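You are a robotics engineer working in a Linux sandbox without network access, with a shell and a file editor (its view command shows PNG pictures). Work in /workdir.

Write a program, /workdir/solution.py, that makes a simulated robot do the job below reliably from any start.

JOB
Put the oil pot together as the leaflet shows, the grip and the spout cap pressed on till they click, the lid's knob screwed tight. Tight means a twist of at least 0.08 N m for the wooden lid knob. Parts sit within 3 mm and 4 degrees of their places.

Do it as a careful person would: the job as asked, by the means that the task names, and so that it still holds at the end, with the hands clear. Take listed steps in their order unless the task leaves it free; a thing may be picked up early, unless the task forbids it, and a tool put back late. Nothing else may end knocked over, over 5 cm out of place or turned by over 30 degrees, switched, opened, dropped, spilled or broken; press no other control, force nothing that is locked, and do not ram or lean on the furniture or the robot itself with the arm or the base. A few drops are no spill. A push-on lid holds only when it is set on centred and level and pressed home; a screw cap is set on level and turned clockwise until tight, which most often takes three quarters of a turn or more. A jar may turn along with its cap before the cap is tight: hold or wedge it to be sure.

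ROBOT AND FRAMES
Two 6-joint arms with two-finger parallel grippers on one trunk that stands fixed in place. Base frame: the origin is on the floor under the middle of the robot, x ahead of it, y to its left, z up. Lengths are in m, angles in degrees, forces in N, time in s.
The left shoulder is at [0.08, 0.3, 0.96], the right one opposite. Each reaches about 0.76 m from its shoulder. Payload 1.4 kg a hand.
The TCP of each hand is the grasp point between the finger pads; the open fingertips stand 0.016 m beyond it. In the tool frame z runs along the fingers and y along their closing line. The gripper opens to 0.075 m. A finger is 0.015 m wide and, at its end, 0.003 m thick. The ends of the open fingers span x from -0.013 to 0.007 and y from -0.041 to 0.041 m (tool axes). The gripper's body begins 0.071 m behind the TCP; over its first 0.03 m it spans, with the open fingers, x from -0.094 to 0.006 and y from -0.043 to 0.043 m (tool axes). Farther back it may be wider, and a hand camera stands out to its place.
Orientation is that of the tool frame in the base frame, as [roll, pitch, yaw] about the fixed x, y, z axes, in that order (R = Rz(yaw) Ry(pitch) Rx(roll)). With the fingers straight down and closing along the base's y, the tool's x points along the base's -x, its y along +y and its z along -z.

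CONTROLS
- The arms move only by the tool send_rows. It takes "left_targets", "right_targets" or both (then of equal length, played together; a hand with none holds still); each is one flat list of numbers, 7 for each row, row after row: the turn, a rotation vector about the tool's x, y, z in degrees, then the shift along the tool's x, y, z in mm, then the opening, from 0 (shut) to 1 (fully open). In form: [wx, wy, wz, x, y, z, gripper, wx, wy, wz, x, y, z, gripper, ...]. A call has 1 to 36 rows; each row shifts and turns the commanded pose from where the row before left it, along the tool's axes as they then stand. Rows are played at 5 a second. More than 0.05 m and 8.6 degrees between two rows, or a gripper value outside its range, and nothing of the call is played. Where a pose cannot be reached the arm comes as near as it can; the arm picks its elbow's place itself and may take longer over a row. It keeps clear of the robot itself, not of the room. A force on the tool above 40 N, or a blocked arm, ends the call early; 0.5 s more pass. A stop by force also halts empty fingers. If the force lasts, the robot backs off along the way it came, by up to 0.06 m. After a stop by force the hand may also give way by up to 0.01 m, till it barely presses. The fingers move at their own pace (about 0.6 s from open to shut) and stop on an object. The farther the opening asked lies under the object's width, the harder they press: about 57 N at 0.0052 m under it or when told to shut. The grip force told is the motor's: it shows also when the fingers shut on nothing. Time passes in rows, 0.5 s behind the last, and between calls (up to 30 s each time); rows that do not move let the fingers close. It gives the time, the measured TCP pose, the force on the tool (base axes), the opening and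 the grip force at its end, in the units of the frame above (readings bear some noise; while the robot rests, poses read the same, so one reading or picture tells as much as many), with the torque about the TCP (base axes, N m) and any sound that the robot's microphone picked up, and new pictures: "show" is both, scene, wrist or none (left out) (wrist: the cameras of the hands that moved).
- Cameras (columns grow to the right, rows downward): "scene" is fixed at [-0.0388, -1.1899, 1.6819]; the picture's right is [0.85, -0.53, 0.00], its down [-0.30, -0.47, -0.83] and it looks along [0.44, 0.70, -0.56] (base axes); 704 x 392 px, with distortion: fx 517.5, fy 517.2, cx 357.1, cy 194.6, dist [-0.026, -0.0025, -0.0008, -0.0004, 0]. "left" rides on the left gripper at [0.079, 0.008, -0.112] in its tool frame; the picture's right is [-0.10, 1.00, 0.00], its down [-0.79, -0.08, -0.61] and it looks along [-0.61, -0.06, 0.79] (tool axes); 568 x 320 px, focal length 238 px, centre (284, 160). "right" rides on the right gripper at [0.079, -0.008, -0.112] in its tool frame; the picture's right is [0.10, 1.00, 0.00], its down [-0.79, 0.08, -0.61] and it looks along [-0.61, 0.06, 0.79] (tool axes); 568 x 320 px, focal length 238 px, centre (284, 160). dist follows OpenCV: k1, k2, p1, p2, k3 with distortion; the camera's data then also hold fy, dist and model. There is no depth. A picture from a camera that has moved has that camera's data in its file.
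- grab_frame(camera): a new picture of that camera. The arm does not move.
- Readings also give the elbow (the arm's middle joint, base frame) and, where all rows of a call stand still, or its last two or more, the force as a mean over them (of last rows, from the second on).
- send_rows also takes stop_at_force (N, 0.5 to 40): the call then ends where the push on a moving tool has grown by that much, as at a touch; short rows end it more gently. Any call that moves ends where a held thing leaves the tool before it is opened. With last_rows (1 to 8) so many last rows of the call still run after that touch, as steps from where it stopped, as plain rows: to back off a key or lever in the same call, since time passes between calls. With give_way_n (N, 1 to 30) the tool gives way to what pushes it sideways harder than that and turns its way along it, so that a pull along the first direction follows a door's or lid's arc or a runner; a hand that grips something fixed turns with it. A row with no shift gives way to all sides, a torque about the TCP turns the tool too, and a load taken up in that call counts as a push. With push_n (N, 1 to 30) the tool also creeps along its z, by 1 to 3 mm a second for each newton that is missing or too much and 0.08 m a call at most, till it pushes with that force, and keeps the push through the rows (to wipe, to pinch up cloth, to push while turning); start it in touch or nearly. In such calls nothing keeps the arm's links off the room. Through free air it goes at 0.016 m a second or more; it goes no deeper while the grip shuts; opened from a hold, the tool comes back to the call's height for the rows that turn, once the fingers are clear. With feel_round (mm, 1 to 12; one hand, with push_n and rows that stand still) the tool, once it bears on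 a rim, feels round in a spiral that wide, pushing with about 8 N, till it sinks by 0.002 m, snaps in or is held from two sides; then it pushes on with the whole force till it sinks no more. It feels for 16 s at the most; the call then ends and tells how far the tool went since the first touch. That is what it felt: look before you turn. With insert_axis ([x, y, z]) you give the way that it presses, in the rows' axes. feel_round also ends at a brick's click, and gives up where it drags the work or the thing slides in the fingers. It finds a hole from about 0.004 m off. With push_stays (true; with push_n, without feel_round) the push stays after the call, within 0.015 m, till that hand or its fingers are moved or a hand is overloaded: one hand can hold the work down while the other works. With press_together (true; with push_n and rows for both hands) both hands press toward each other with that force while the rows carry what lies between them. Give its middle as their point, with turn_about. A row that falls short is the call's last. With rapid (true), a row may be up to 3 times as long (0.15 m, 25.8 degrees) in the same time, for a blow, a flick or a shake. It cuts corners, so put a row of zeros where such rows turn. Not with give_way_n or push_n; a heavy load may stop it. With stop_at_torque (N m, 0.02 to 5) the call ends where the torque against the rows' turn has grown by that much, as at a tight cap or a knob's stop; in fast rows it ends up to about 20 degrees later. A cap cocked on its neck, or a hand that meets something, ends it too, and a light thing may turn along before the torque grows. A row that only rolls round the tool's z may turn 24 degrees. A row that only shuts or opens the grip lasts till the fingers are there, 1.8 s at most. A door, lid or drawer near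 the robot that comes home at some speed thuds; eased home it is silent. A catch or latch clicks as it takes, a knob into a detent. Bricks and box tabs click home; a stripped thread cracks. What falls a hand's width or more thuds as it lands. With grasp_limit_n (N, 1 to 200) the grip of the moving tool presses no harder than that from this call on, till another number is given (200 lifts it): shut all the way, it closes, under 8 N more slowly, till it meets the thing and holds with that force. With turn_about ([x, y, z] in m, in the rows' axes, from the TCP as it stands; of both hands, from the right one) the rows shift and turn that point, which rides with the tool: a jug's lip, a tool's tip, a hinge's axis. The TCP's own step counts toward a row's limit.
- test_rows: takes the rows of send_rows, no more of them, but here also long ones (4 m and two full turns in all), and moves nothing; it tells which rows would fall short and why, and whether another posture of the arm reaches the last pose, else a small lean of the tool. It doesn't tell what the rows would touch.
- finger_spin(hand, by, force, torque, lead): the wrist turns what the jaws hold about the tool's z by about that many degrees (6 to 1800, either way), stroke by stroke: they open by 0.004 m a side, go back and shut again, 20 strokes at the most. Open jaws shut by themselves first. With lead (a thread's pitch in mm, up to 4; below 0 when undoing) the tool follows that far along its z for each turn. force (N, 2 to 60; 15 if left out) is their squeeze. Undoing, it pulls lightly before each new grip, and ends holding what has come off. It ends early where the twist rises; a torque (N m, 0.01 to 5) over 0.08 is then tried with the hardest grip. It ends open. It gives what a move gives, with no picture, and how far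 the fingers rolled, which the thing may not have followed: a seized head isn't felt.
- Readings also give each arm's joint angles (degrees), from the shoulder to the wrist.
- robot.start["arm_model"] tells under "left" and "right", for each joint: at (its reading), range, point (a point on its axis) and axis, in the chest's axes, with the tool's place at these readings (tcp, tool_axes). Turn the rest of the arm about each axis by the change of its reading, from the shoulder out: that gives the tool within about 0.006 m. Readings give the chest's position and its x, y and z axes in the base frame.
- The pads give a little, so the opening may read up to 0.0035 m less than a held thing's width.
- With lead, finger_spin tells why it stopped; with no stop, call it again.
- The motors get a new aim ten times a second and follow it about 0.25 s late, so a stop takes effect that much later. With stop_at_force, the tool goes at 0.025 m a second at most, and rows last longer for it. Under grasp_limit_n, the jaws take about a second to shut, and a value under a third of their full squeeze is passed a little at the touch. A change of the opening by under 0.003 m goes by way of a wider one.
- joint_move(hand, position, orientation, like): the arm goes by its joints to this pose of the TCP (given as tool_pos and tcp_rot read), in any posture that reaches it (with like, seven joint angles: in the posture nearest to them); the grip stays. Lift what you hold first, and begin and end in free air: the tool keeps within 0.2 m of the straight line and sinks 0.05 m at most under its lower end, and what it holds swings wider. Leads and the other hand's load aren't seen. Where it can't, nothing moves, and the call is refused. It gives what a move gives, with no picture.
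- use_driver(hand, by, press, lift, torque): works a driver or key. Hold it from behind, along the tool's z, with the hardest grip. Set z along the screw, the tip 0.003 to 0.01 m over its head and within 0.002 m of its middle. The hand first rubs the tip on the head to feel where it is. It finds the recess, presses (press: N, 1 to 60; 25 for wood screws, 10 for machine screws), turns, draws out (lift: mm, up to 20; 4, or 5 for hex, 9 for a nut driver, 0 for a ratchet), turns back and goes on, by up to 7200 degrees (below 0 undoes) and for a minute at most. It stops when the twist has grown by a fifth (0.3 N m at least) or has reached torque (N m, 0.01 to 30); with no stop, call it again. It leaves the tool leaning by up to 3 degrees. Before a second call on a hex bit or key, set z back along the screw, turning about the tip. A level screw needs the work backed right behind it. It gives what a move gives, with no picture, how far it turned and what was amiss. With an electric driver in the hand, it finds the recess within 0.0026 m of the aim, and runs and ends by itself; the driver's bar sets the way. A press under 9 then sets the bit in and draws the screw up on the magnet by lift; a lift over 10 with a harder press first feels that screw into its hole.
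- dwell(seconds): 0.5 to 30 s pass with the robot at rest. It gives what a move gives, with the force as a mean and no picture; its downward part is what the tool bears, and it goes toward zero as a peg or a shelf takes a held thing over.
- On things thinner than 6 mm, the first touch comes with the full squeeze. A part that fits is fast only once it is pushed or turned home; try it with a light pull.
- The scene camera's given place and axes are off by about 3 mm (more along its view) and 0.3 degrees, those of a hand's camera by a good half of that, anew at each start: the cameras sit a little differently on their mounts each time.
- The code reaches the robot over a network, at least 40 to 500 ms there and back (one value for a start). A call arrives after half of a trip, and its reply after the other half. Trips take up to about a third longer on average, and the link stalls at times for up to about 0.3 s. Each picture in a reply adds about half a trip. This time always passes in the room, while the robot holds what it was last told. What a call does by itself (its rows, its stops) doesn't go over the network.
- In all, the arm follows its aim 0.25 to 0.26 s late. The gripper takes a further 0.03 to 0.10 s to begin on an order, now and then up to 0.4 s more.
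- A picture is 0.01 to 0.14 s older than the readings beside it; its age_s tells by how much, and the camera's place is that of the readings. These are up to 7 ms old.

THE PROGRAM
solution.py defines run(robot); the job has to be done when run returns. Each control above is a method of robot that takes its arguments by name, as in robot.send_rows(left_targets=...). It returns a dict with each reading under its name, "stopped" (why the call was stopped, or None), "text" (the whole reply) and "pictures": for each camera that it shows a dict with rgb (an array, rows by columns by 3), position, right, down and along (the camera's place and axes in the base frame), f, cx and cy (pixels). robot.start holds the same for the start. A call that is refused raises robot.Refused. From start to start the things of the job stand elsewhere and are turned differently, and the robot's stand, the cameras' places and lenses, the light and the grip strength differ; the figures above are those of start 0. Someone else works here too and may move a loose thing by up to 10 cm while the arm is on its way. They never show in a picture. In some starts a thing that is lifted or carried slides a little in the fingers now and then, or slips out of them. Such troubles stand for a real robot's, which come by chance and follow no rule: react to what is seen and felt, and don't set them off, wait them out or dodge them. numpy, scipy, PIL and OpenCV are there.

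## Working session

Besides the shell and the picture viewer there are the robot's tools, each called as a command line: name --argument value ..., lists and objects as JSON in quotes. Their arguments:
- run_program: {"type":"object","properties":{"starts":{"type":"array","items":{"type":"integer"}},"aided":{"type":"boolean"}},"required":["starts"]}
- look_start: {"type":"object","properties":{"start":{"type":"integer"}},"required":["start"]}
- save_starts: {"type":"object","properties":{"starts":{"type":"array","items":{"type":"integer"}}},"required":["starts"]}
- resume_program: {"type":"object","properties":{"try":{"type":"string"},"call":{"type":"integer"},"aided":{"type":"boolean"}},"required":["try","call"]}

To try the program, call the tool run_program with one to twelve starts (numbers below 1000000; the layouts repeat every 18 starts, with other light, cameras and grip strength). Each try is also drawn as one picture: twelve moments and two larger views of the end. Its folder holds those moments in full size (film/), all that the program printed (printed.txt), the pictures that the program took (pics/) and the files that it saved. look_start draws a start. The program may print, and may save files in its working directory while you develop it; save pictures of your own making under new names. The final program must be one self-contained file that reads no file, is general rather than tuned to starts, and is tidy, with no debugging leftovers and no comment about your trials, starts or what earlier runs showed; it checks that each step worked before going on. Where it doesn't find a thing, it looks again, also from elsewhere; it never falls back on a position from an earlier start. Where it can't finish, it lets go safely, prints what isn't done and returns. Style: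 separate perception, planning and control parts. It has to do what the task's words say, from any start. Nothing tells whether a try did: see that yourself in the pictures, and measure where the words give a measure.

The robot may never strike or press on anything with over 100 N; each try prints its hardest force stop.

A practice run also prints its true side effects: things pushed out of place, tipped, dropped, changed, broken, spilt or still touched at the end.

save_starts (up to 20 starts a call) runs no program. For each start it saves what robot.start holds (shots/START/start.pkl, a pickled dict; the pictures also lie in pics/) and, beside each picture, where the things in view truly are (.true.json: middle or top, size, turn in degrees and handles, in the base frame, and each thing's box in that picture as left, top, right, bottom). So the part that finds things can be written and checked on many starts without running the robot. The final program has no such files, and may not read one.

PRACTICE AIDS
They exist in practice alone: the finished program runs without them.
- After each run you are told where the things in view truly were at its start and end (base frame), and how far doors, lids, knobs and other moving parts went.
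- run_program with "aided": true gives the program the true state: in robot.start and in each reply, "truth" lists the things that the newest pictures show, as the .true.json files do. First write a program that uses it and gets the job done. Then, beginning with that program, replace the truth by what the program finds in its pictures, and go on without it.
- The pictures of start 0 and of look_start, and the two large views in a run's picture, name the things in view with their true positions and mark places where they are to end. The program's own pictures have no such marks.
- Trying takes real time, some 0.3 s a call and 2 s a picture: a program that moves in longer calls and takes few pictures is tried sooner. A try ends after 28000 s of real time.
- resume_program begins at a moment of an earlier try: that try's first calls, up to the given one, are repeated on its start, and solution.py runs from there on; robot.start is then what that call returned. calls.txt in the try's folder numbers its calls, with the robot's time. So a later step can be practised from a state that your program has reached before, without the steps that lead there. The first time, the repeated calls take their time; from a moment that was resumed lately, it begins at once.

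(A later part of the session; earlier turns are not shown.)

```bash
cd /workdir && ls src dev && wc -l src/*.py && cat mk.sh && cat src/a_geometry.py
```

```text
dev:
ba0.py
base0.py
boxfit.py
e1.py
e2.py
e3.py
e4.py
edit.py
em.py
fit0.py
geo.py
geolib.py
jba.pkl
jba.py
kin.py
lm.py
off.py
ov.py
par.json
resume.txt
spy.py
stiff.py
t1.py
t2.py
t3.py
t4.py
t5.py
t6.py
t7.py
x1.py
x2.py
x3.py
x4.py

src:
a_geometry.py
b_shapes.py
c_vision.py
d_filter.py
e_scene.py
f_planning.py
g_arm.py
h_job.py
  285 src/a_geometry.py
   91 src/b_shapes.py
  259 src/c_vision.py
  179 src/d_filter.py
  288 src/e_scene.py
  293 src/f_planning.py
  132 src/g_arm.py
  186 src/h_job.py
 1713 total
#!/bin/sh
cd /workdir; cat src/[a-z]_*.py > solution.py; for f in "$@"; do cat dev/$f.py >> solution.py; done; python -m py_compile solution.py
"""Assemble the strainer oil pot in the leaflet's order.

Geometry:   rigid transforms, the arms' kinematics and the shapes of the parts.
Perception: fits the shapes to picture edges; one filter holds the parts' poses and the arms' errors.
Planning:   chooses hands, grasps and paths that are in reach and clear of things.
Control:    moves the hands, and carries out and checks the steps of the job.
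"""
import copy
import functools
import itertools
from collections import namedtuple

import cv2
import numpy as np
from scipy.ndimage import gaussian_filter1d, maximum_filter1d
from scipy.spatial import ConvexHull, cKDTree
from scipy.spatial.transform import Rotation

# ======================================================================================
# Geometry
# ======================================================================================

MM = 0.001
DEG = np.pi / 180
UP = np.array([0.0, 0.0, 1.0])
HANDS = ("left", "right")
FULL_OPENING = 0.075
BOARD_TOP = 0.788
COUNTER_TOP = 0.780


def skew(v):
    return np.array([[0.0, -v[2], v[1]], [v[2], 0.0, -v[0]], [-v[1], v[0], 0.0]])


def rotation(vector):
    return cv2.Rodrigues(np.asarray(vector, float))[0]


def rotation_vector(matrix):
    return Rotation.from_matrix(matrix).as_rotvec()


def frame(position=(0.0, 0.0, 0.0), axes=np.eye(3)):
    pose = np.eye(4)
    pose[:3, :3], pose[:3, 3] = axes, position
    return pose


def upright(position, yaw=0.0):
    return frame(position, rotation(UP * yaw))


def inverse(pose):
    return frame(-pose[:3, :3].T @ pose[:3, 3], pose[:3, :3].T)


def apply(pose, points):
    return np.asarray(points) @ pose[:3, :3].T + pose[:3, 3]


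def step_to_pose(step):
    return frame(step[:3], rotation(step[3:]))


def pose_to_step(pose):
    return np.r_[pose[:3, 3], rotation_vector(pose[:3, :3])]


def adjoint(pose):
    """Carries a small shift and turn from the pose's own axes to those of its parent."""
    axes = pose[:3, :3]
    return np.block([[axes, skew(pose[:3, 3]) @ axes], [np.zeros((3, 3)), axes]])


def shifted(pose, shift):
    return frame(pose[:3, 3] + shift, pose[:3, :3])


def raised(pose, height):
    return shifted(pose, UP * height)


def turned(pose, centre, angle):
    """The pose turned about the upright axis through the centre."""
    return upright(centre, angle) @ shifted(pose, -centre)


def yaw_of(pose):
    return np.arctan2(pose[1, 0] - pose[0, 1], pose[0, 0] + pose[1, 1])


def tilt_of(pose):
    return np.arccos(np.clip(pose[2, 2], -1, 1))


def wrapped(angle):
    return (angle + np.pi) % (2 * np.pi) - np.pi


def length(vectors):
    return np.linalg.norm(vectors, axis=-1)


def other_hand(hand):
    return HANDS[1 - HANDS.index(hand)]


class Chain:
    """Forward and inverse kinematics of one arm, from the model that the robot gives."""

    JOINTS = [0, 1, 3, 4, 5, 6]

    def __init__(self, start, hand):
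        model = start["arm_model"][hand]
        chest = frame(start["chest position"], np.transpose(start["chest axes"]))
        self.home = np.radians(model["at"])[self.JOINTS]
        self.limits = np.radians(model["range"])[self.JOINTS]
        self.limits[2, 0] = 24 * DEG  # the elbow stays short of straight
        self.points = apply(chest, model["point"])[self.JOINTS]
        axes = np.array(model["axis"])[self.JOINTS] @ chest[:3, :3].T
        self.axes = axes / length(axes)[:, None]
        self.tool = step_to_pose(pose_to_step(chest @ frame(model["tcp"], np.transpose(model["tool_axes"]))))
        self.base = self.points[0]
        wrist = self.points[5] + self.axes[5] * (self.axes[5] @ (self.points[4] - self.points[5]))
        self.wrist = apply(inverse(self.tool), wrist)
        self.links = length(np.diff([*self.points[1:4], wrist], axis=0))
        self.signs = np.sign(self.angles(self.forward(self.home + 0.05)[0]) - self.angles(self.tool))
        self.zero = self.home - self.signs * self.angles(self.tool)

    def forward(self, joints):
        """The tool's pose, and each joint's twist and place in the base frame."""
        turn, shift = np.eye(3), np.zeros(3)
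        points, axes = np.empty((6, 3)), np.empty((6, 3))
        for i in range(6):
            points[i], axes[i] = turn @ self.points[i] + shift, turn @ self.axes[i]
            turn = turn @ rotation(self.axes[i] * (joints[i] - self.home[i]))
            shift = points[i] - turn @ self.points[i]
        return frame(shift, turn) @ self.tool, np.vstack([np.cross(points, axes).T, axes.T]), points

    def bearing(self, point):
        return np.arctan2(point[1] - self.base[1], point[0] - self.base[0])

    def solve(self, pose):
        """Joint angles that give this pose; out of reach, those of the arm stretched toward it."""
        return self.zero + self.signs * self.angles(pose)

    def angles(self, pose):
        upper, fore, last = self.links
        wrist, shoulder = apply(pose, self.wrist) - self.base, self.points[1] - self.base
        bearing = np.arctan2(wrist[1], wrist[0])
        out, side, up = rotation(-UP * bearing) @ pose[:3, :3]
        pitch = np.arctan2(-up[2], out[2])
        hinge = -np.sin(pitch) * out - np.cos(pitch) * up
        ahead = length(wrist[:2]) - length(shoulder[:2]) - last * np.cos(pitch)
        above = wrist[2] - shoulder[2] + last * np.sin(pitch)
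        bend = np.arccos(np.clip((ahead ** 2 + above ** 2 - upper ** 2 - fore ** 2) / (2 * upper * fore), -1, 1))
        stoop = np.arctan2(ahead, above) - np.arctan2(fore * np.sin(bend), upper + fore * np.cos(bend))
        return np.array([bearing, stoop, bend, pitch - stoop - bend, np.arcsin(np.clip(side[2], -1, 1)),
                         np.arctan2(hinge[1], hinge[0])])

    def room(self, joints):
        """How far the joints are from their nearest limit."""
        return min((joints - self.limits[:, 0]).min(), (self.limits[:, 1] - joints).min())


BOARD, RED, WOOD, CREAM, STEEL, BLACK, HOLE, ROOM = range(8)


class Shape:
    """A part as turned profiles about upright axes, level plates and a thin red ring, given in mm.

    The part's origin is the middle of its foot. A profile is (x of its axis, corners); it runs
    outward along the bottom and back along the top, each corner being (radius, height, material
    of the face that ends there). A plate is (x from, x to, y from, y to, height).
    A ring is (radius, height, width).
    """

    def __init__(self, profiles, plates=(), ring=None):
        faces = [(x, a[0], a[1], b[0] - a[0], b[1] - a[1] or 0.05, b[2])
                 for x, corners in profiles for a, b in zip(corners, corners[1:])]
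        self.x, self.r, self.z, self.dr, self.dz = np.array(faces)[:, :5].T * MM
        self.material = np.array(faces)[:, 5].astype(int)
        self.plates = np.reshape(plates, (-1, 5)) * MM
        self.ring = None if ring is None else np.array(ring) * MM
        self.radius = self.r.max()
        self.height = (self.z + self.dz).max()
        self.extent = max((np.abs(self.x) + self.r).max(), np.abs(self.plates[:, :4]).max(initial=0) + MM)
        self.design = profiles, plates, ring
        self.body = Shape([item for item in profiles if item[0] == 0], ring=ring) if plates else self

    def carrying(self, riders):
        """The shape together with the round bodies of others, each given with the place (m) of its foot."""
        profiles, plates, ring = self.design
        more = [(round(foot[0] / MM, 1), [(r, z + foot[2] / MM, material) for r, z, material in rider.design[0][0][1]])
                for rider, foot in riders]
        return Shape(profiles + more, plates, ring)

    def distance(self, points):
        """How far the points are from the shape's skin."""
        out, up = np.hypot(points[:, :1] - self.x, points[:, 1:2]) - self.r, points[:, 2:] - self.z
        along = np.clip((out * self.dr + up * self.dz) / (self.dr ** 2 + self.dz ** 2), 0, 1)
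        nearest = np.hypot(out - along * self.dr, up - along * self.dz).min(1)
        for x0, x1, y0, y1, z in self.plates:
            nearest = np.minimum(nearest, length(points - np.clip(points, [x0, y0, z], [x1, y1, z])))
        return nearest

    def skin(self, count=24):
        """Points on the shape's rims and corners."""
        angle = np.linspace(0, 2 * np.pi, count, endpoint=False)[:, None]
        rims = np.stack([self.x + self.r * np.cos(angle), self.r * np.sin(angle), self.z + 0 * angle], -1)
        corners = [(x, y, plate[4]) for plate in self.plates for x in plate[:2] for y in plate[2:4]]
        return np.vstack([rims.reshape(-1, 3), np.reshape(corners, (-1, 3))])

    def cast(self, origin, rays):
        """How far along each ray it first meets the shape, and the material there."""
        depth, material = np.full(len(rays), np.inf), np.full(len(rays), BOARD)
        to_middle = UP * self.height / 2 - origin
        close = length(np.cross(rays, to_middle)) < length(rays) * np.hypot(self.extent, self.height / 2)
        if not close.any():
            return depth, material
        dx, dy, dz = rays[close].T[:, :, None]
        ox, oy, oz = origin[0] - self.x, origin[1], origin[2] - self.z
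        slope = self.dr / self.dz
        radius = self.r + slope * oz
        a = dx * dx + dy * dy - (slope * dz) ** 2
        b = ox * dx + oy * dy - radius * slope * dz
        with np.errstate(invalid="ignore", divide="ignore"):
            root = np.sqrt(b * b - a * (ox * ox + oy * oy - radius * radius))
            t = np.stack([(-b - root) / a, (-b + root) / a])
            along = (oz + t * dz) / self.dz
            t = np.where((t > 0) & (along >= 0) & (along <= 1), t, np.inf).min(0)
            flat = (self.plates[:, 4] - origin[2]) / dz
        px, py = origin[0] + flat * dx, origin[1] + flat * dy
        x0, x1, y0, y1 = self.plates[:, :4].T
        t = np.hstack([t, np.where((flat > 0) & (px > x0) & (px < x1) & (py > y0) & (py < y1), flat, np.inf)])
        depth[close] = t.min(1)
        material[close] = np.r_[self.material, [STEEL] * len(self.plates)][t.argmin(1)]
        return depth, np.where(np.isfinite(depth), material, BOARD)

    def outline(self, eye, spacing):
        """Points and tangents of all that may show as an edge from the eye, and which lie on the ring."""
        normal = np.stack([self.dz, -self.dr]) / np.hypot(self.dr, self.dz)
        pieces = []

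        def circle(x, r, z):
            angle = np.linspace(0, 2 * np.pi, max(8, int(2 * np.pi * r / spacing)), endpoint=False)
            out = np.c_[np.cos(angle), np.sin(angle), 0 * angle]
            return r * out + [x, 0, z], out

        def line(a, b):
            count = int(round(length(b - a) / spacing))
            share = (np.arange(count)[:, None] + 0.5) / max(count, 1)
            pieces.append((a + share * (b - a), np.tile((b - a) / length(b - a), (count, 1))))

        for i, (x, r, z) in enumerate(zip(self.x, self.r, self.z)):
            if r > 0 and (self.ring is None or length(self.ring[:2] - [r, z]) > self.ring[2]):
                points, out = circle(x, r, z)
                outward, upward = ((eye - points) * out).sum(1), eye[2] - z
                before, after = (normal[0, k] * outward + normal[1, k] * upward > 0 for k in (i - 1, i))
                marked = self.material[i] != self.material[i - 1] or normal[:, i] @ normal[:, i - 1] < 0.85
                keep = (before != after) | (before & marked)
                pieces.append((points[keep], np.cross(UP, out[keep])))
            if abs(normal[0, i]) > 0.05:
                cosine = (r - normal[1, i] * (eye[2] - z) / normal[0, i]) / np.hypot(eye[0] - x, eye[1])
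                for side in (-1, 1) if abs(cosine) < 1 else ():
                    angle = np.arctan2(eye[1], eye[0] - x) + side * np.arccos(cosine)
                    out = np.array([np.cos(angle), np.sin(angle), 0])
                    line(r * out + [x, 0, z], (r + self.dr[i]) * out + [x, 0, z + self.dz[i]])
        for x0, x1, y0, y1, z in self.plates:
            corners = np.array([[x0, y0, z], [x1, y0, z], [x1, y1, z], [x0, y1, z]])
            for k in range(4):
                line(corners[k - 1], corners[k])
        plain = sum(len(piece[0]) for piece in pieces)
        if self.ring is not None:
            points, out = circle(0, *self.ring[:2])
            pieces.append((points, np.cross(UP, out)))
        points, tangents = (np.vstack(column) for column in zip(*pieces))
        return points, tangents, np.arange(len(points)) >= plain


def profile(material, *corners, x=0):
    return x, [(corner + (material,))[:3] for corner in corners]
```

```bash
cd /workdir && cat src/b_shapes.py && cat src/c_vision.py
```

```text
def bore(radius, depth):
    return (0, depth), (radius, depth, HOLE), (radius, 0, HOLE)


SHAPES = {
    "pot": Shape([profile(CREAM, (0, 0), (55, 0), (57.9, 3), (57.9, 99), (56, 99), (56, 3), (0, 3)),
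                  profile(STEEL, (0, 0), (4.6, 0), (4.6, 17), (12, 17), (12, 21.6), (4.8, 21.6), (4.8, 60.4),
                          (0, 60.4), x=97),
                  profile(CREAM, (0, 60), (7.6, 60), (7.6, 78.3), (11, 78.3), (11, 82.3), (7, 82.3), (7, 91.5),
                          (5.6, 93.3), (4.4, 93.3), (0, 93.3, BLACK), x=-84.2)],
                 plates=[(57, 88, -8, 8, 19.3)], ring=(57, 98.9, 3)),
    "cup": Shape([profile(RED, (0, 0), (30.4, 0), (30.4, 32), (51.4, 32), (52.6, 33.7), (52.6, 57.6), (59.6, 57.6),
                          (59.6, 58.6), (51.4, 58.6), (51.4, 78), (50.6, 78), (50.6, 32.6), (30, 32.4), (30, 1),
                          (0, 1))]),
    "cartridge": Shape([profile(CREAM, (0, 0), (25, 0), (27.9, 2), (27.9, 9), (27.9, 34.3, BLACK), (27.9, 40.5),
                                (0, 40.5))]),
    "strainer": Shape([profile(STEEL, (0, 0), (29.5, 0), (48.4, 23), (55.5, 23), (55.5, 23.7), (47.6, 23.7),
                               (30.9, 2.2), (0, 2.2))], plates=[(-11.2, 11.2, -82, -54, 23.7)]),
    "grip": Shape([profile(WOOD, *bore(5, 40), (13.9, 0), (13.9, 60.8), (9.1, 66), (0, 66))]),
    "knob": Shape([profile(WOOD, *bore(3, 10), (10.6, 0), (10.6, 12), (16.9, 13), (16.9, 22), (13, 26), (0, 26))]),
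    "cap": Shape([profile(RED, *bore(7.5, 12), (10.9, 0), (10.9, 15.7), (9.1, 18), (0, 18))]),
    "lid": Shape([profile(CREAM, (0, 0), (43, 0), (43, 8.1), (55.4, 8.1), (11.7, 16.3), (11.7, 25.6, STEEL),
                          (2.8, 25.6, STEEL), (2.8, 35, STEEL), (0, 35, STEEL))], ring=(55.4, 8.1, 2)),
}

# Where each part goes, in the leaflet's order: on which part, the place of its foot there, and how far it slides in.
Seat = namedtuple("Seat", "carrier foot depth")
SEATS = {name: Seat(carrier, np.array([x, 0, z]) * MM, depth * MM) for name, carrier, x, z, depth in (
    ("grip", "pot", 97, 21.6, 39), ("cap", "pot", -84.2, 82.3, 11), ("cup", "pot", 0, 44, 56),
    ("cartridge", "cup", 0, 4, 74), ("strainer", "cup", 0, 55.6, 23), ("lid", "strainer", 0, 18.8, 6),
    ("knob", "lid", 0, 25.6, 9.4))}


def foot_on_pot(name):
    return np.zeros(3) if name == "pot" else SEATS[name].foot + foot_on_pot(SEATS[name].carrier)


# Cuts through a finger from its tip back, in tool axes (mm): z, the far edge's x and the thickness.
FINGER_CUTS = np.array([(16, -6, 2.5), (-10, -30, 6), (-30, -53, 13.5), (-50, -92, 21), (-70, -94, 21)]) * MM
FINGER_EDGE = 6.5 * MM
TIP_CORNERS = np.array([(x, 0, FINGER_CUTS[0, 0]) for x in (FINGER_CUTS[0, 1], FINGER_EDGE)])
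PAD = np.array([-1, 0, 11]) * MM
PALM = np.array(list(itertools.product((-94, 4), (-44, 44), (-62, -100)))) * MM
MOTOR = np.array(list(itertools.product((-74, -14), (-30, 30), (-100, -200)))) * MM
CAMERA = np.array([79, 0, -112]) * MM


def hand_pieces(opening):
    """The hand as convex pieces of eight corners, the fingertips first."""
    fingers = [np.array([((cut[1], FINGER_EDGE)[near], side * (opening / 2 + outer * cut[2]), cut[0])
                         for near in (0, 1) for outer in (0, 1) for cut in FINGER_CUTS[i:i + 2]])
               for i in range(len(FINGER_CUTS) - 1) for side in (-1, 1)]
    return fingers + [PALM, MOTOR]


def cube(half):
    return np.array(list(itertools.product((-half, half), repeat=3)))


class Hull:
    """A dark body made of convex pieces, each given by its corners."""

    def __init__(self, pieces):
        planes = [np.unique(ConvexHull(piece).equations.round(6), axis=0) for piece in pieces]
        self.first = np.cumsum([0] + [len(some) for some in planes[:-1]])
        self.planes = np.vstack(planes) - [0, 0, 0, 1.5 * MM]

    def cast(self, origin, rays):
        """How far along each ray it first meets the body, and the material there."""
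        closing = rays @ self.planes[:, :3].T + 1e-12
        t = -(self.planes[:, :3] @ origin + self.planes[:, 3]) / closing
        enter = np.maximum.reduceat(np.where(closing < 0, t, -np.inf), self.first, axis=1)
        leave = np.minimum.reduceat(np.where(closing > 0, t, np.inf), self.first, axis=1)
        depth = np.where((enter > 0) & (enter < leave), enter, np.inf).min(1)
        return depth, np.where(np.isfinite(depth), BLACK, BOARD)


class Backdrop:
    """What shows behind all else: the board, given by its lowest and highest x and y, and the room."""

    DEPTH = 100.0

    def __init__(self, board):
        self.low, self.high = board[0] + 6 * MM, board[1] - 6 * MM

    def cast(self, origin, rays):
        spots = origin[:2] + rays[:, :2] * (BOARD_TOP - origin[2]) / np.minimum(rays[:, 2:], -1e-9)
        on_board = ((spots > self.low) & (spots < self.high)).all(1)
        return np.full(len(rays), self.DEPTH), np.where(on_board, BOARD, ROOM)


# ======================================================================================
# Perception: pictures and edge fitting
# ======================================================================================

# log(red / green) of each material; shadows hardly change it.
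HUE = np.array([-0.32, 1.1, 0.42, 0.06, 0.02, 0.0, 0.0, 0.08])

Edges = namedtuple("Edges", "points pixels normals sides ring scale")
Fit = namedtuple("Fit", "pose information gradient share count sought")


def hue(colours):
    return np.log((colours[..., 0] + 6) / (colours[..., 1] + 6))


def lightness(colours):
    return np.log(colours.mean(-1) + 10)


class View:
    """One picture with its lens and the readings that go with it."""

    def __init__(self, camera, picture, readings):
        self.camera, self.readings = camera, readings
        self.rgb = np.asarray(picture["rgb"], np.float32)
        self.size = np.array(self.rgb.shape[1::-1])
        self.focal = np.array([picture["f"], picture.get("fy", picture["f"])])
        self.centre = np.array([picture["cx"], picture["cy"]]) - 0.5
        self.distortion = picture.get("dist")
        axes = np.column_stack([picture["right"], picture["down"], picture["along"]])
        self.told_pose = step_to_pose(pose_to_step(frame(picture["position"], axes)))

    def project(self, points):
        """Pixels of points given in the camera's axes."""
        xy = points[..., :2] / np.maximum(points[..., 2:], 0.005)
        if self.distortion is not None:
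            k1, k2, p1, p2, k3 = self.distortion
            xy = np.clip(xy, -1.8, 1.8)
            x, y, r2 = xy[..., 0], xy[..., 1], (xy ** 2).sum(-1)
            bounded = np.minimum(r2, 3.0)
            gain = 1 + bounded * (k1 + bounded * (k2 + bounded * k3))
            xy = np.stack([x * gain + 2 * p1 * x * y + p2 * (r2 + 2 * x * x),
                           y * gain + 2 * p2 * x * y + p1 * (r2 + 2 * y * y)], -1)
        return xy * self.focal + self.centre

    def rays(self, pixels):
        """Directions, in the camera's axes, of these pixels."""
        rays = np.c_[(pixels - self.centre) / self.focal, np.ones(len(pixels))]
        for _ in range(4):
            rays[:, :2] += (pixels - self.project(rays)) / self.focal
        return rays

    def lattice(self, spacing):
        """Pixels spread evenly over the picture, as rows by columns by 2."""
        return np.stack(np.meshgrid(*(np.arange(0, size, spacing) + (spacing - 1) / 2 for size in self.size)), -1)

    def shows(self, pixels):
        return ((pixels > 2) & (pixels < self.size - 3)).all(-1)

    def colours(self, pixels):
        """Colours at a two-dimensional array of pixels."""
        return cv2.remap(self.rgb, pixels.astype(np.float32), None, cv2.INTER_LINEAR, borderMode=cv2.BORDER_REPLICATE)


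def cast_all(placed, rays):
    """Depth and material of the nearest of the (shape, pose in the camera) along each ray."""
    hits = [shape.cast(inverse(pose)[:3, 3], rays @ pose[:3, :3]) for shape, pose in placed]
    depth, material = (np.array(column) for column in zip(*hits))
    return depth.min(0), material[depth.argmin(0), np.arange(len(rays))]


def visible_edges(view, shape, pose, others, beyond=0.0):
    """The edges that the shape shows at this pose in the camera, with the materials on their two sides."""
    pixel = max(pose[2, 3], 0.08) / view.focal[0]
    outline = shape.outline(inverse(pose)[:3, 3], 2.5 * pixel)
    points, tangents, ring = (column[length(outline[0][:, :2]) >= beyond] for column in outline)
    seen, tangents = apply(pose, points), tangents @ pose[:3, :3].T
    across = np.cross(tangents, seen)
    across /= length(across)[:, None]
    depth, material = cast_all([(shape, pose)] + others, np.vstack([seen - 1e-4 * across, seen + 1e-4 * across]))
    buried = ((1 - depth.reshape(2, -1)) * length(seen)).min(0)
    keep = (buried < np.where(ring, 3, 0.5) * MM) & (seen[:, 2] > 0.04)
    pixels = view.project(seen)
    along = view.project(seen + 1e-4 * tangents) - pixels
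    sideways = (view.project(seen + 1e-4 * across) - pixels) / 1e-4
    normals = along[:, ::-1] * [1, -1] / (length(along)[:, None] + 1e-12)
    scale = (normals * sideways).sum(1)
    edges = Edges(points, pixels, normals * np.sign(scale)[:, None], material.reshape(2, -1).T, ring, np.abs(scale))
    return select(edges, keep)


def select(edges, keep):
    return Edges(*(column[keep] for column in edges))


def expected_steps(edges):
    """Signs of the steps in hue and in lightness across each edge, 0 where they are not known."""
    change = HUE[edges.sides[:, 1]] - HUE[edges.sides[:, 0]]
    hole = edges.sides == HOLE
    darker = hole | (edges.sides == BLACK) & (edges.sides[:, ::-1] == CREAM)
    return np.sign(change) * (np.abs(change) > 0.2) * ~(edges.ring | hole.any(1)), 1.0 * darker[:, 0] - darker[:, 1]


def is_telling(edges):
    hue_sign, light_sign = expected_steps(edges)
    return (hue_sign != 0) | (light_sign != 0) | edges.ring


def edge_strength(edges, before, middle, after):
    """From 0 to 1, how well the colours across each edge (edges by trials by 3) match what it should show."""
    hue_sign, light_sign = (sign[:, None] for sign in expected_steps(edges))
    hue_before, hue_after = hue(before), hue(after)
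    light_step = lightness(after) - lightness(before)
    warm = HUE[edges.sides].max(1)[:, None]
    warm_seen = np.maximum(hue_before, hue_after)
    by_hue = np.clip(hue_sign * (hue_after - hue_before) / (0.14 + 0.22 * warm) - 0.3, 0, 1)
    by_hue *= np.where(warm > 0.2, warm_seen > 0.1 * warm, np.abs(warm_seen) < 0.28)
    by_light = np.clip(light_sign * light_step / 0.4 - 0.3, 0, 1)
    by_shade = np.clip(np.abs(light_step) / 0.25 - 0.25, 0, 0.7)
    redder = (hue(middle) - warm_seen) * (0.5 + middle[..., 1] / 150)  # glare makes the ring pale
    by_ring = np.clip(redder / 0.06 - 0.2, 0, 1) * (hue(middle) > -0.06)
    return np.where(edges.ring[:, None], by_ring, np.where(hue_sign, by_hue, np.where(light_sign, by_light, by_shade)))


def edge_candidates(view, shape, edges, reach):
    """Offsets (px) along each edge's normal at which the picture has such an edge, and their strengths."""
    pad = 10
    offsets = np.arange(-2 * reach - pad, 2 * reach + pad + 1) / 2
    across = edges.pixels[:, None] + offsets[:, None] * edges.normals[:, None]
    along = (edges.normals[:, ::-1] * [1, -1])[:, None]
    colours = sum(view.colours(across + k * along) for k in (-1, 0, 1)) / 3
    slopes = gaussian_filter1d(colours, 1.3, axis=1, order=1)
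    colours = gaussian_filter1d(colours, 0.7, axis=1)
    rows, columns = np.arange(len(across))[:, None], np.arange(pad - 1, len(offsets) - pad + 1)
    response = length(slopes)[:, columns]
    half = np.zeros((len(across), 1), int)
    if edges.ring.any():
        half[edges.ring, 0] = np.clip(np.round(edges.scale[edges.ring] * shape.ring[2]), 2, 5)
        redder = slopes[..., 0] - slopes[..., 1]
        both = np.sqrt(np.maximum(redder[rows, columns - half], 0) * np.maximum(-redder[rows, columns + half], 0))
        response = np.where(edges.ring[:, None], both, response)
    left, middle, right = response[:, :-2], response[:, 1:-1], response[:, 2:]
    peak = (middle > left) & (middle >= right)
    columns = columns[1:-1]
    strength = edge_strength(edges, colours[rows, columns - half - 3], colours[:, columns], colours[rows, columns + half + 3])
    return offsets[columns] + peak * 0.25 * (right - left) / np.maximum(2 * middle - left - right, 1e-6), strength * peak


def pose_jacobian(view, pose, edges):
    """How each edge moves along its normal (px) with a shift and turn of the part in its own axes."""
    seen = apply(pose, edges.points)
    slope = np.stack([((view.project(seen + 1e-5 * axis) - edges.pixels) * edges.normals).sum(1)
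                      for axis in pose[:3, :3].T], 1) / 1e-5
    return np.hstack([slope, np.cross(edges.points, slope)])


def best_shift(edges, telling, strength, reach):
    """Each edge's offset (px) under the shift of the whole outline that meets most candidates."""
    grid = np.array(list(itertools.product(np.arange(-reach, reach + 1), repeat=2)))
    grid = grid[length(grid) <= reach]
    blurred = gaussian_filter1d(maximum_filter1d(strength[telling], 5, axis=1), 1.5, axis=1)
    index = np.round(2 * (edges.normals[telling] @ grid.T + reach)).astype(int)
    score = np.take_along_axis(blurred, index, 1).sum(0) * (1 - 0.15 * length(grid) / reach)
    return edges.normals @ grid[score.argmax()]


def fit_shape(view, shape, guess, covariance, others, reach, sure=False):
    """Fits the shape's pose in the camera to the picture, starting within reach (px) of the guess.

    Where the part is sure to be there, mere changes of shade will do if it shows few edges of colour.
    """
    prior = np.zeros((7, 7))
    prior[:6, :6], prior[6, 6] = np.linalg.inv(covariance), 1 / 0.2 ** 2  # the last is the outline's bleed, px
    pose = guess
    for stage, widths in enumerate(((3.0, 2.5, 2.0, 1.5), (1.5, 1.1, 0.8), (0.8, 0.7, 0.7))):
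        edges = visible_edges(view, shape, pose, others)
        edges = select(edges, view.shows(edges.pixels))
        telling = is_telling(edges)
        telling |= sure and telling.sum() < 0.2 * len(telling)
        if telling.sum() < 8:
            return None
        offsets, strength = edge_candidates(view, shape, edges, reach + 3 if stage == 0 else 5)
        jacobian = np.c_[pose_jacobian(view, pose, edges), expected_steps(edges)[0]]
        to_guess = np.r_[pose_to_step(inverse(pose) @ guess), 0]
        expected = best_shift(edges, telling, strength[:, 6:-6], reach) if stage == 0 else np.zeros(len(telling))
        trust = np.where(edges.ring, 2.0, np.where(telling, 1.0, 0.5 * (stage > 0))) / 0.7 ** 2
        for width in widths:
            liking = strength * np.exp(-0.5 * ((offsets - expected[:, None]) / width) ** 2)
            found = offsets[np.arange(len(offsets)), liking.argmax(1)]
            weighted = jacobian.T * liking.max(1) * trust / max(1.0, width ** 2)
            information, gradient = weighted @ jacobian, weighted @ found
            step = np.linalg.solve(information + prior, gradient + prior @ to_guess)
            expected = jacobian @ step
        pose = pose @ step_to_pose(step[:6])
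    met = telling & (liking.max(1) > 0.25)
    gradient = gradient - information[:, :6] @ step[:6]
    bleed = information[:6, 6] / (information[6, 6] + prior[6, 6])
    return Fit(pose, information[:6, :6] - np.outer(bleed, information[6, :6]), gradient[:6] - bleed * gradient[6],
               met.sum() / telling.sum(), met.sum(), telling.sum())


def face_spots(shape, pose, others):
    """Points (camera's axes) spread over what the shape shows of itself, and their materials."""
    skin = apply(pose, shape.skin(12))
    flat = skin[:, :2] / np.maximum(skin[:, 2:], 0.02)
    shares = np.array(list(itertools.product(np.linspace(0.16, 0.84, 6), repeat=2)))
    rays = np.c_[flat.min(0) + shares * np.ptp(flat, axis=0), np.ones(len(shares))]
    depth, material = cast_all([(shape, pose)], rays)
    keep = depth < (cast_all(others, rays)[0] if others else np.inf)
    return rays[keep] * depth[keep, None], material[keep]


def looks_like(materials, colours):
    """Whether the colours (spots by trials by 3) may be those of the spots' materials."""
    red, yellow = hue(colours), np.log((colours[..., 1] + 6) / (colours[..., 2] + 6))
    grey, bright = np.abs(red - 0.05) < 0.22, colours.mean(-1)
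    pink = (red > 0.13) & (yellow < 0.3 * red) & (bright > 100)
    tests = np.stack([red < -0.17, (red > 0.4) & (red > 1.3 * yellow) | pink,
                      (red > 0.16) & (red < 0.8) & (yellow > 0.6 * red),
                      grey & (bright > 45), grey & (yellow < 0.28), grey & (bright < 85), red > -0.17])
    return tests[materials, np.arange(len(materials))]


def colour_share(view, shape, pose, others):
    """The share of the shape's face that has its colours, and the share that is in sight."""
    spots, materials = face_spots(shape, pose, others)
    pixels = view.project(spots)
    shown = view.shows(pixels)
    if not shown.any():
        return 0.0, 0.0
    matches = looks_like(materials, view.colours(pixels[:, None]))[shown]
    return matches.mean(), shown.sum() / len(face_spots(shape, pose, [])[0])


def score_shifts(view, shape, pose, shifts, is_free):
    """How well the picture shows the shape at each of many small shifts (camera's axes) of its pose."""
    scores = np.zeros(len(shifts))
    spots, materials = face_spots(shape, pose, [])
    if len(spots) < 8:
        return scores
    pixels = view.project(spots[:, None] + shifts)
    free = is_free(pixels)
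    coloured = (looks_like(materials, view.colours(pixels)) & free).sum(0) / np.maximum(free.sum(0), 1)
    likely = (free.mean(0) > 0.55) & (coloured > 0.65)
    if not likely.any():
        return scores
    edges = visible_edges(view, shape, pose, [])
    telling = np.flatnonzero(is_telling(edges))
    if len(telling) < 8:
        return scores
    edges = select(edges, telling[::1 + len(telling) // 50])
    pixels = view.project(apply(pose, edges.points)[:, None] + shifts[likely])
    free, normals = is_free(pixels), edges.normals[:, None] * np.where(edges.ring, 1.3, 0.8)[:, None, None]
    before, after = view.colours(pixels - 3 * normals), view.colours(pixels + 3 * normals)
    strength = np.max([edge_strength(edges, before, view.colours(pixels + k * normals), after) for k in (-1, 0, 1)], 0)
    scores[likely] = coloured[likely] * (strength * free).sum(0) / (0.8 * free.sum(0) + 0.2 * len(free))
    return scores
```

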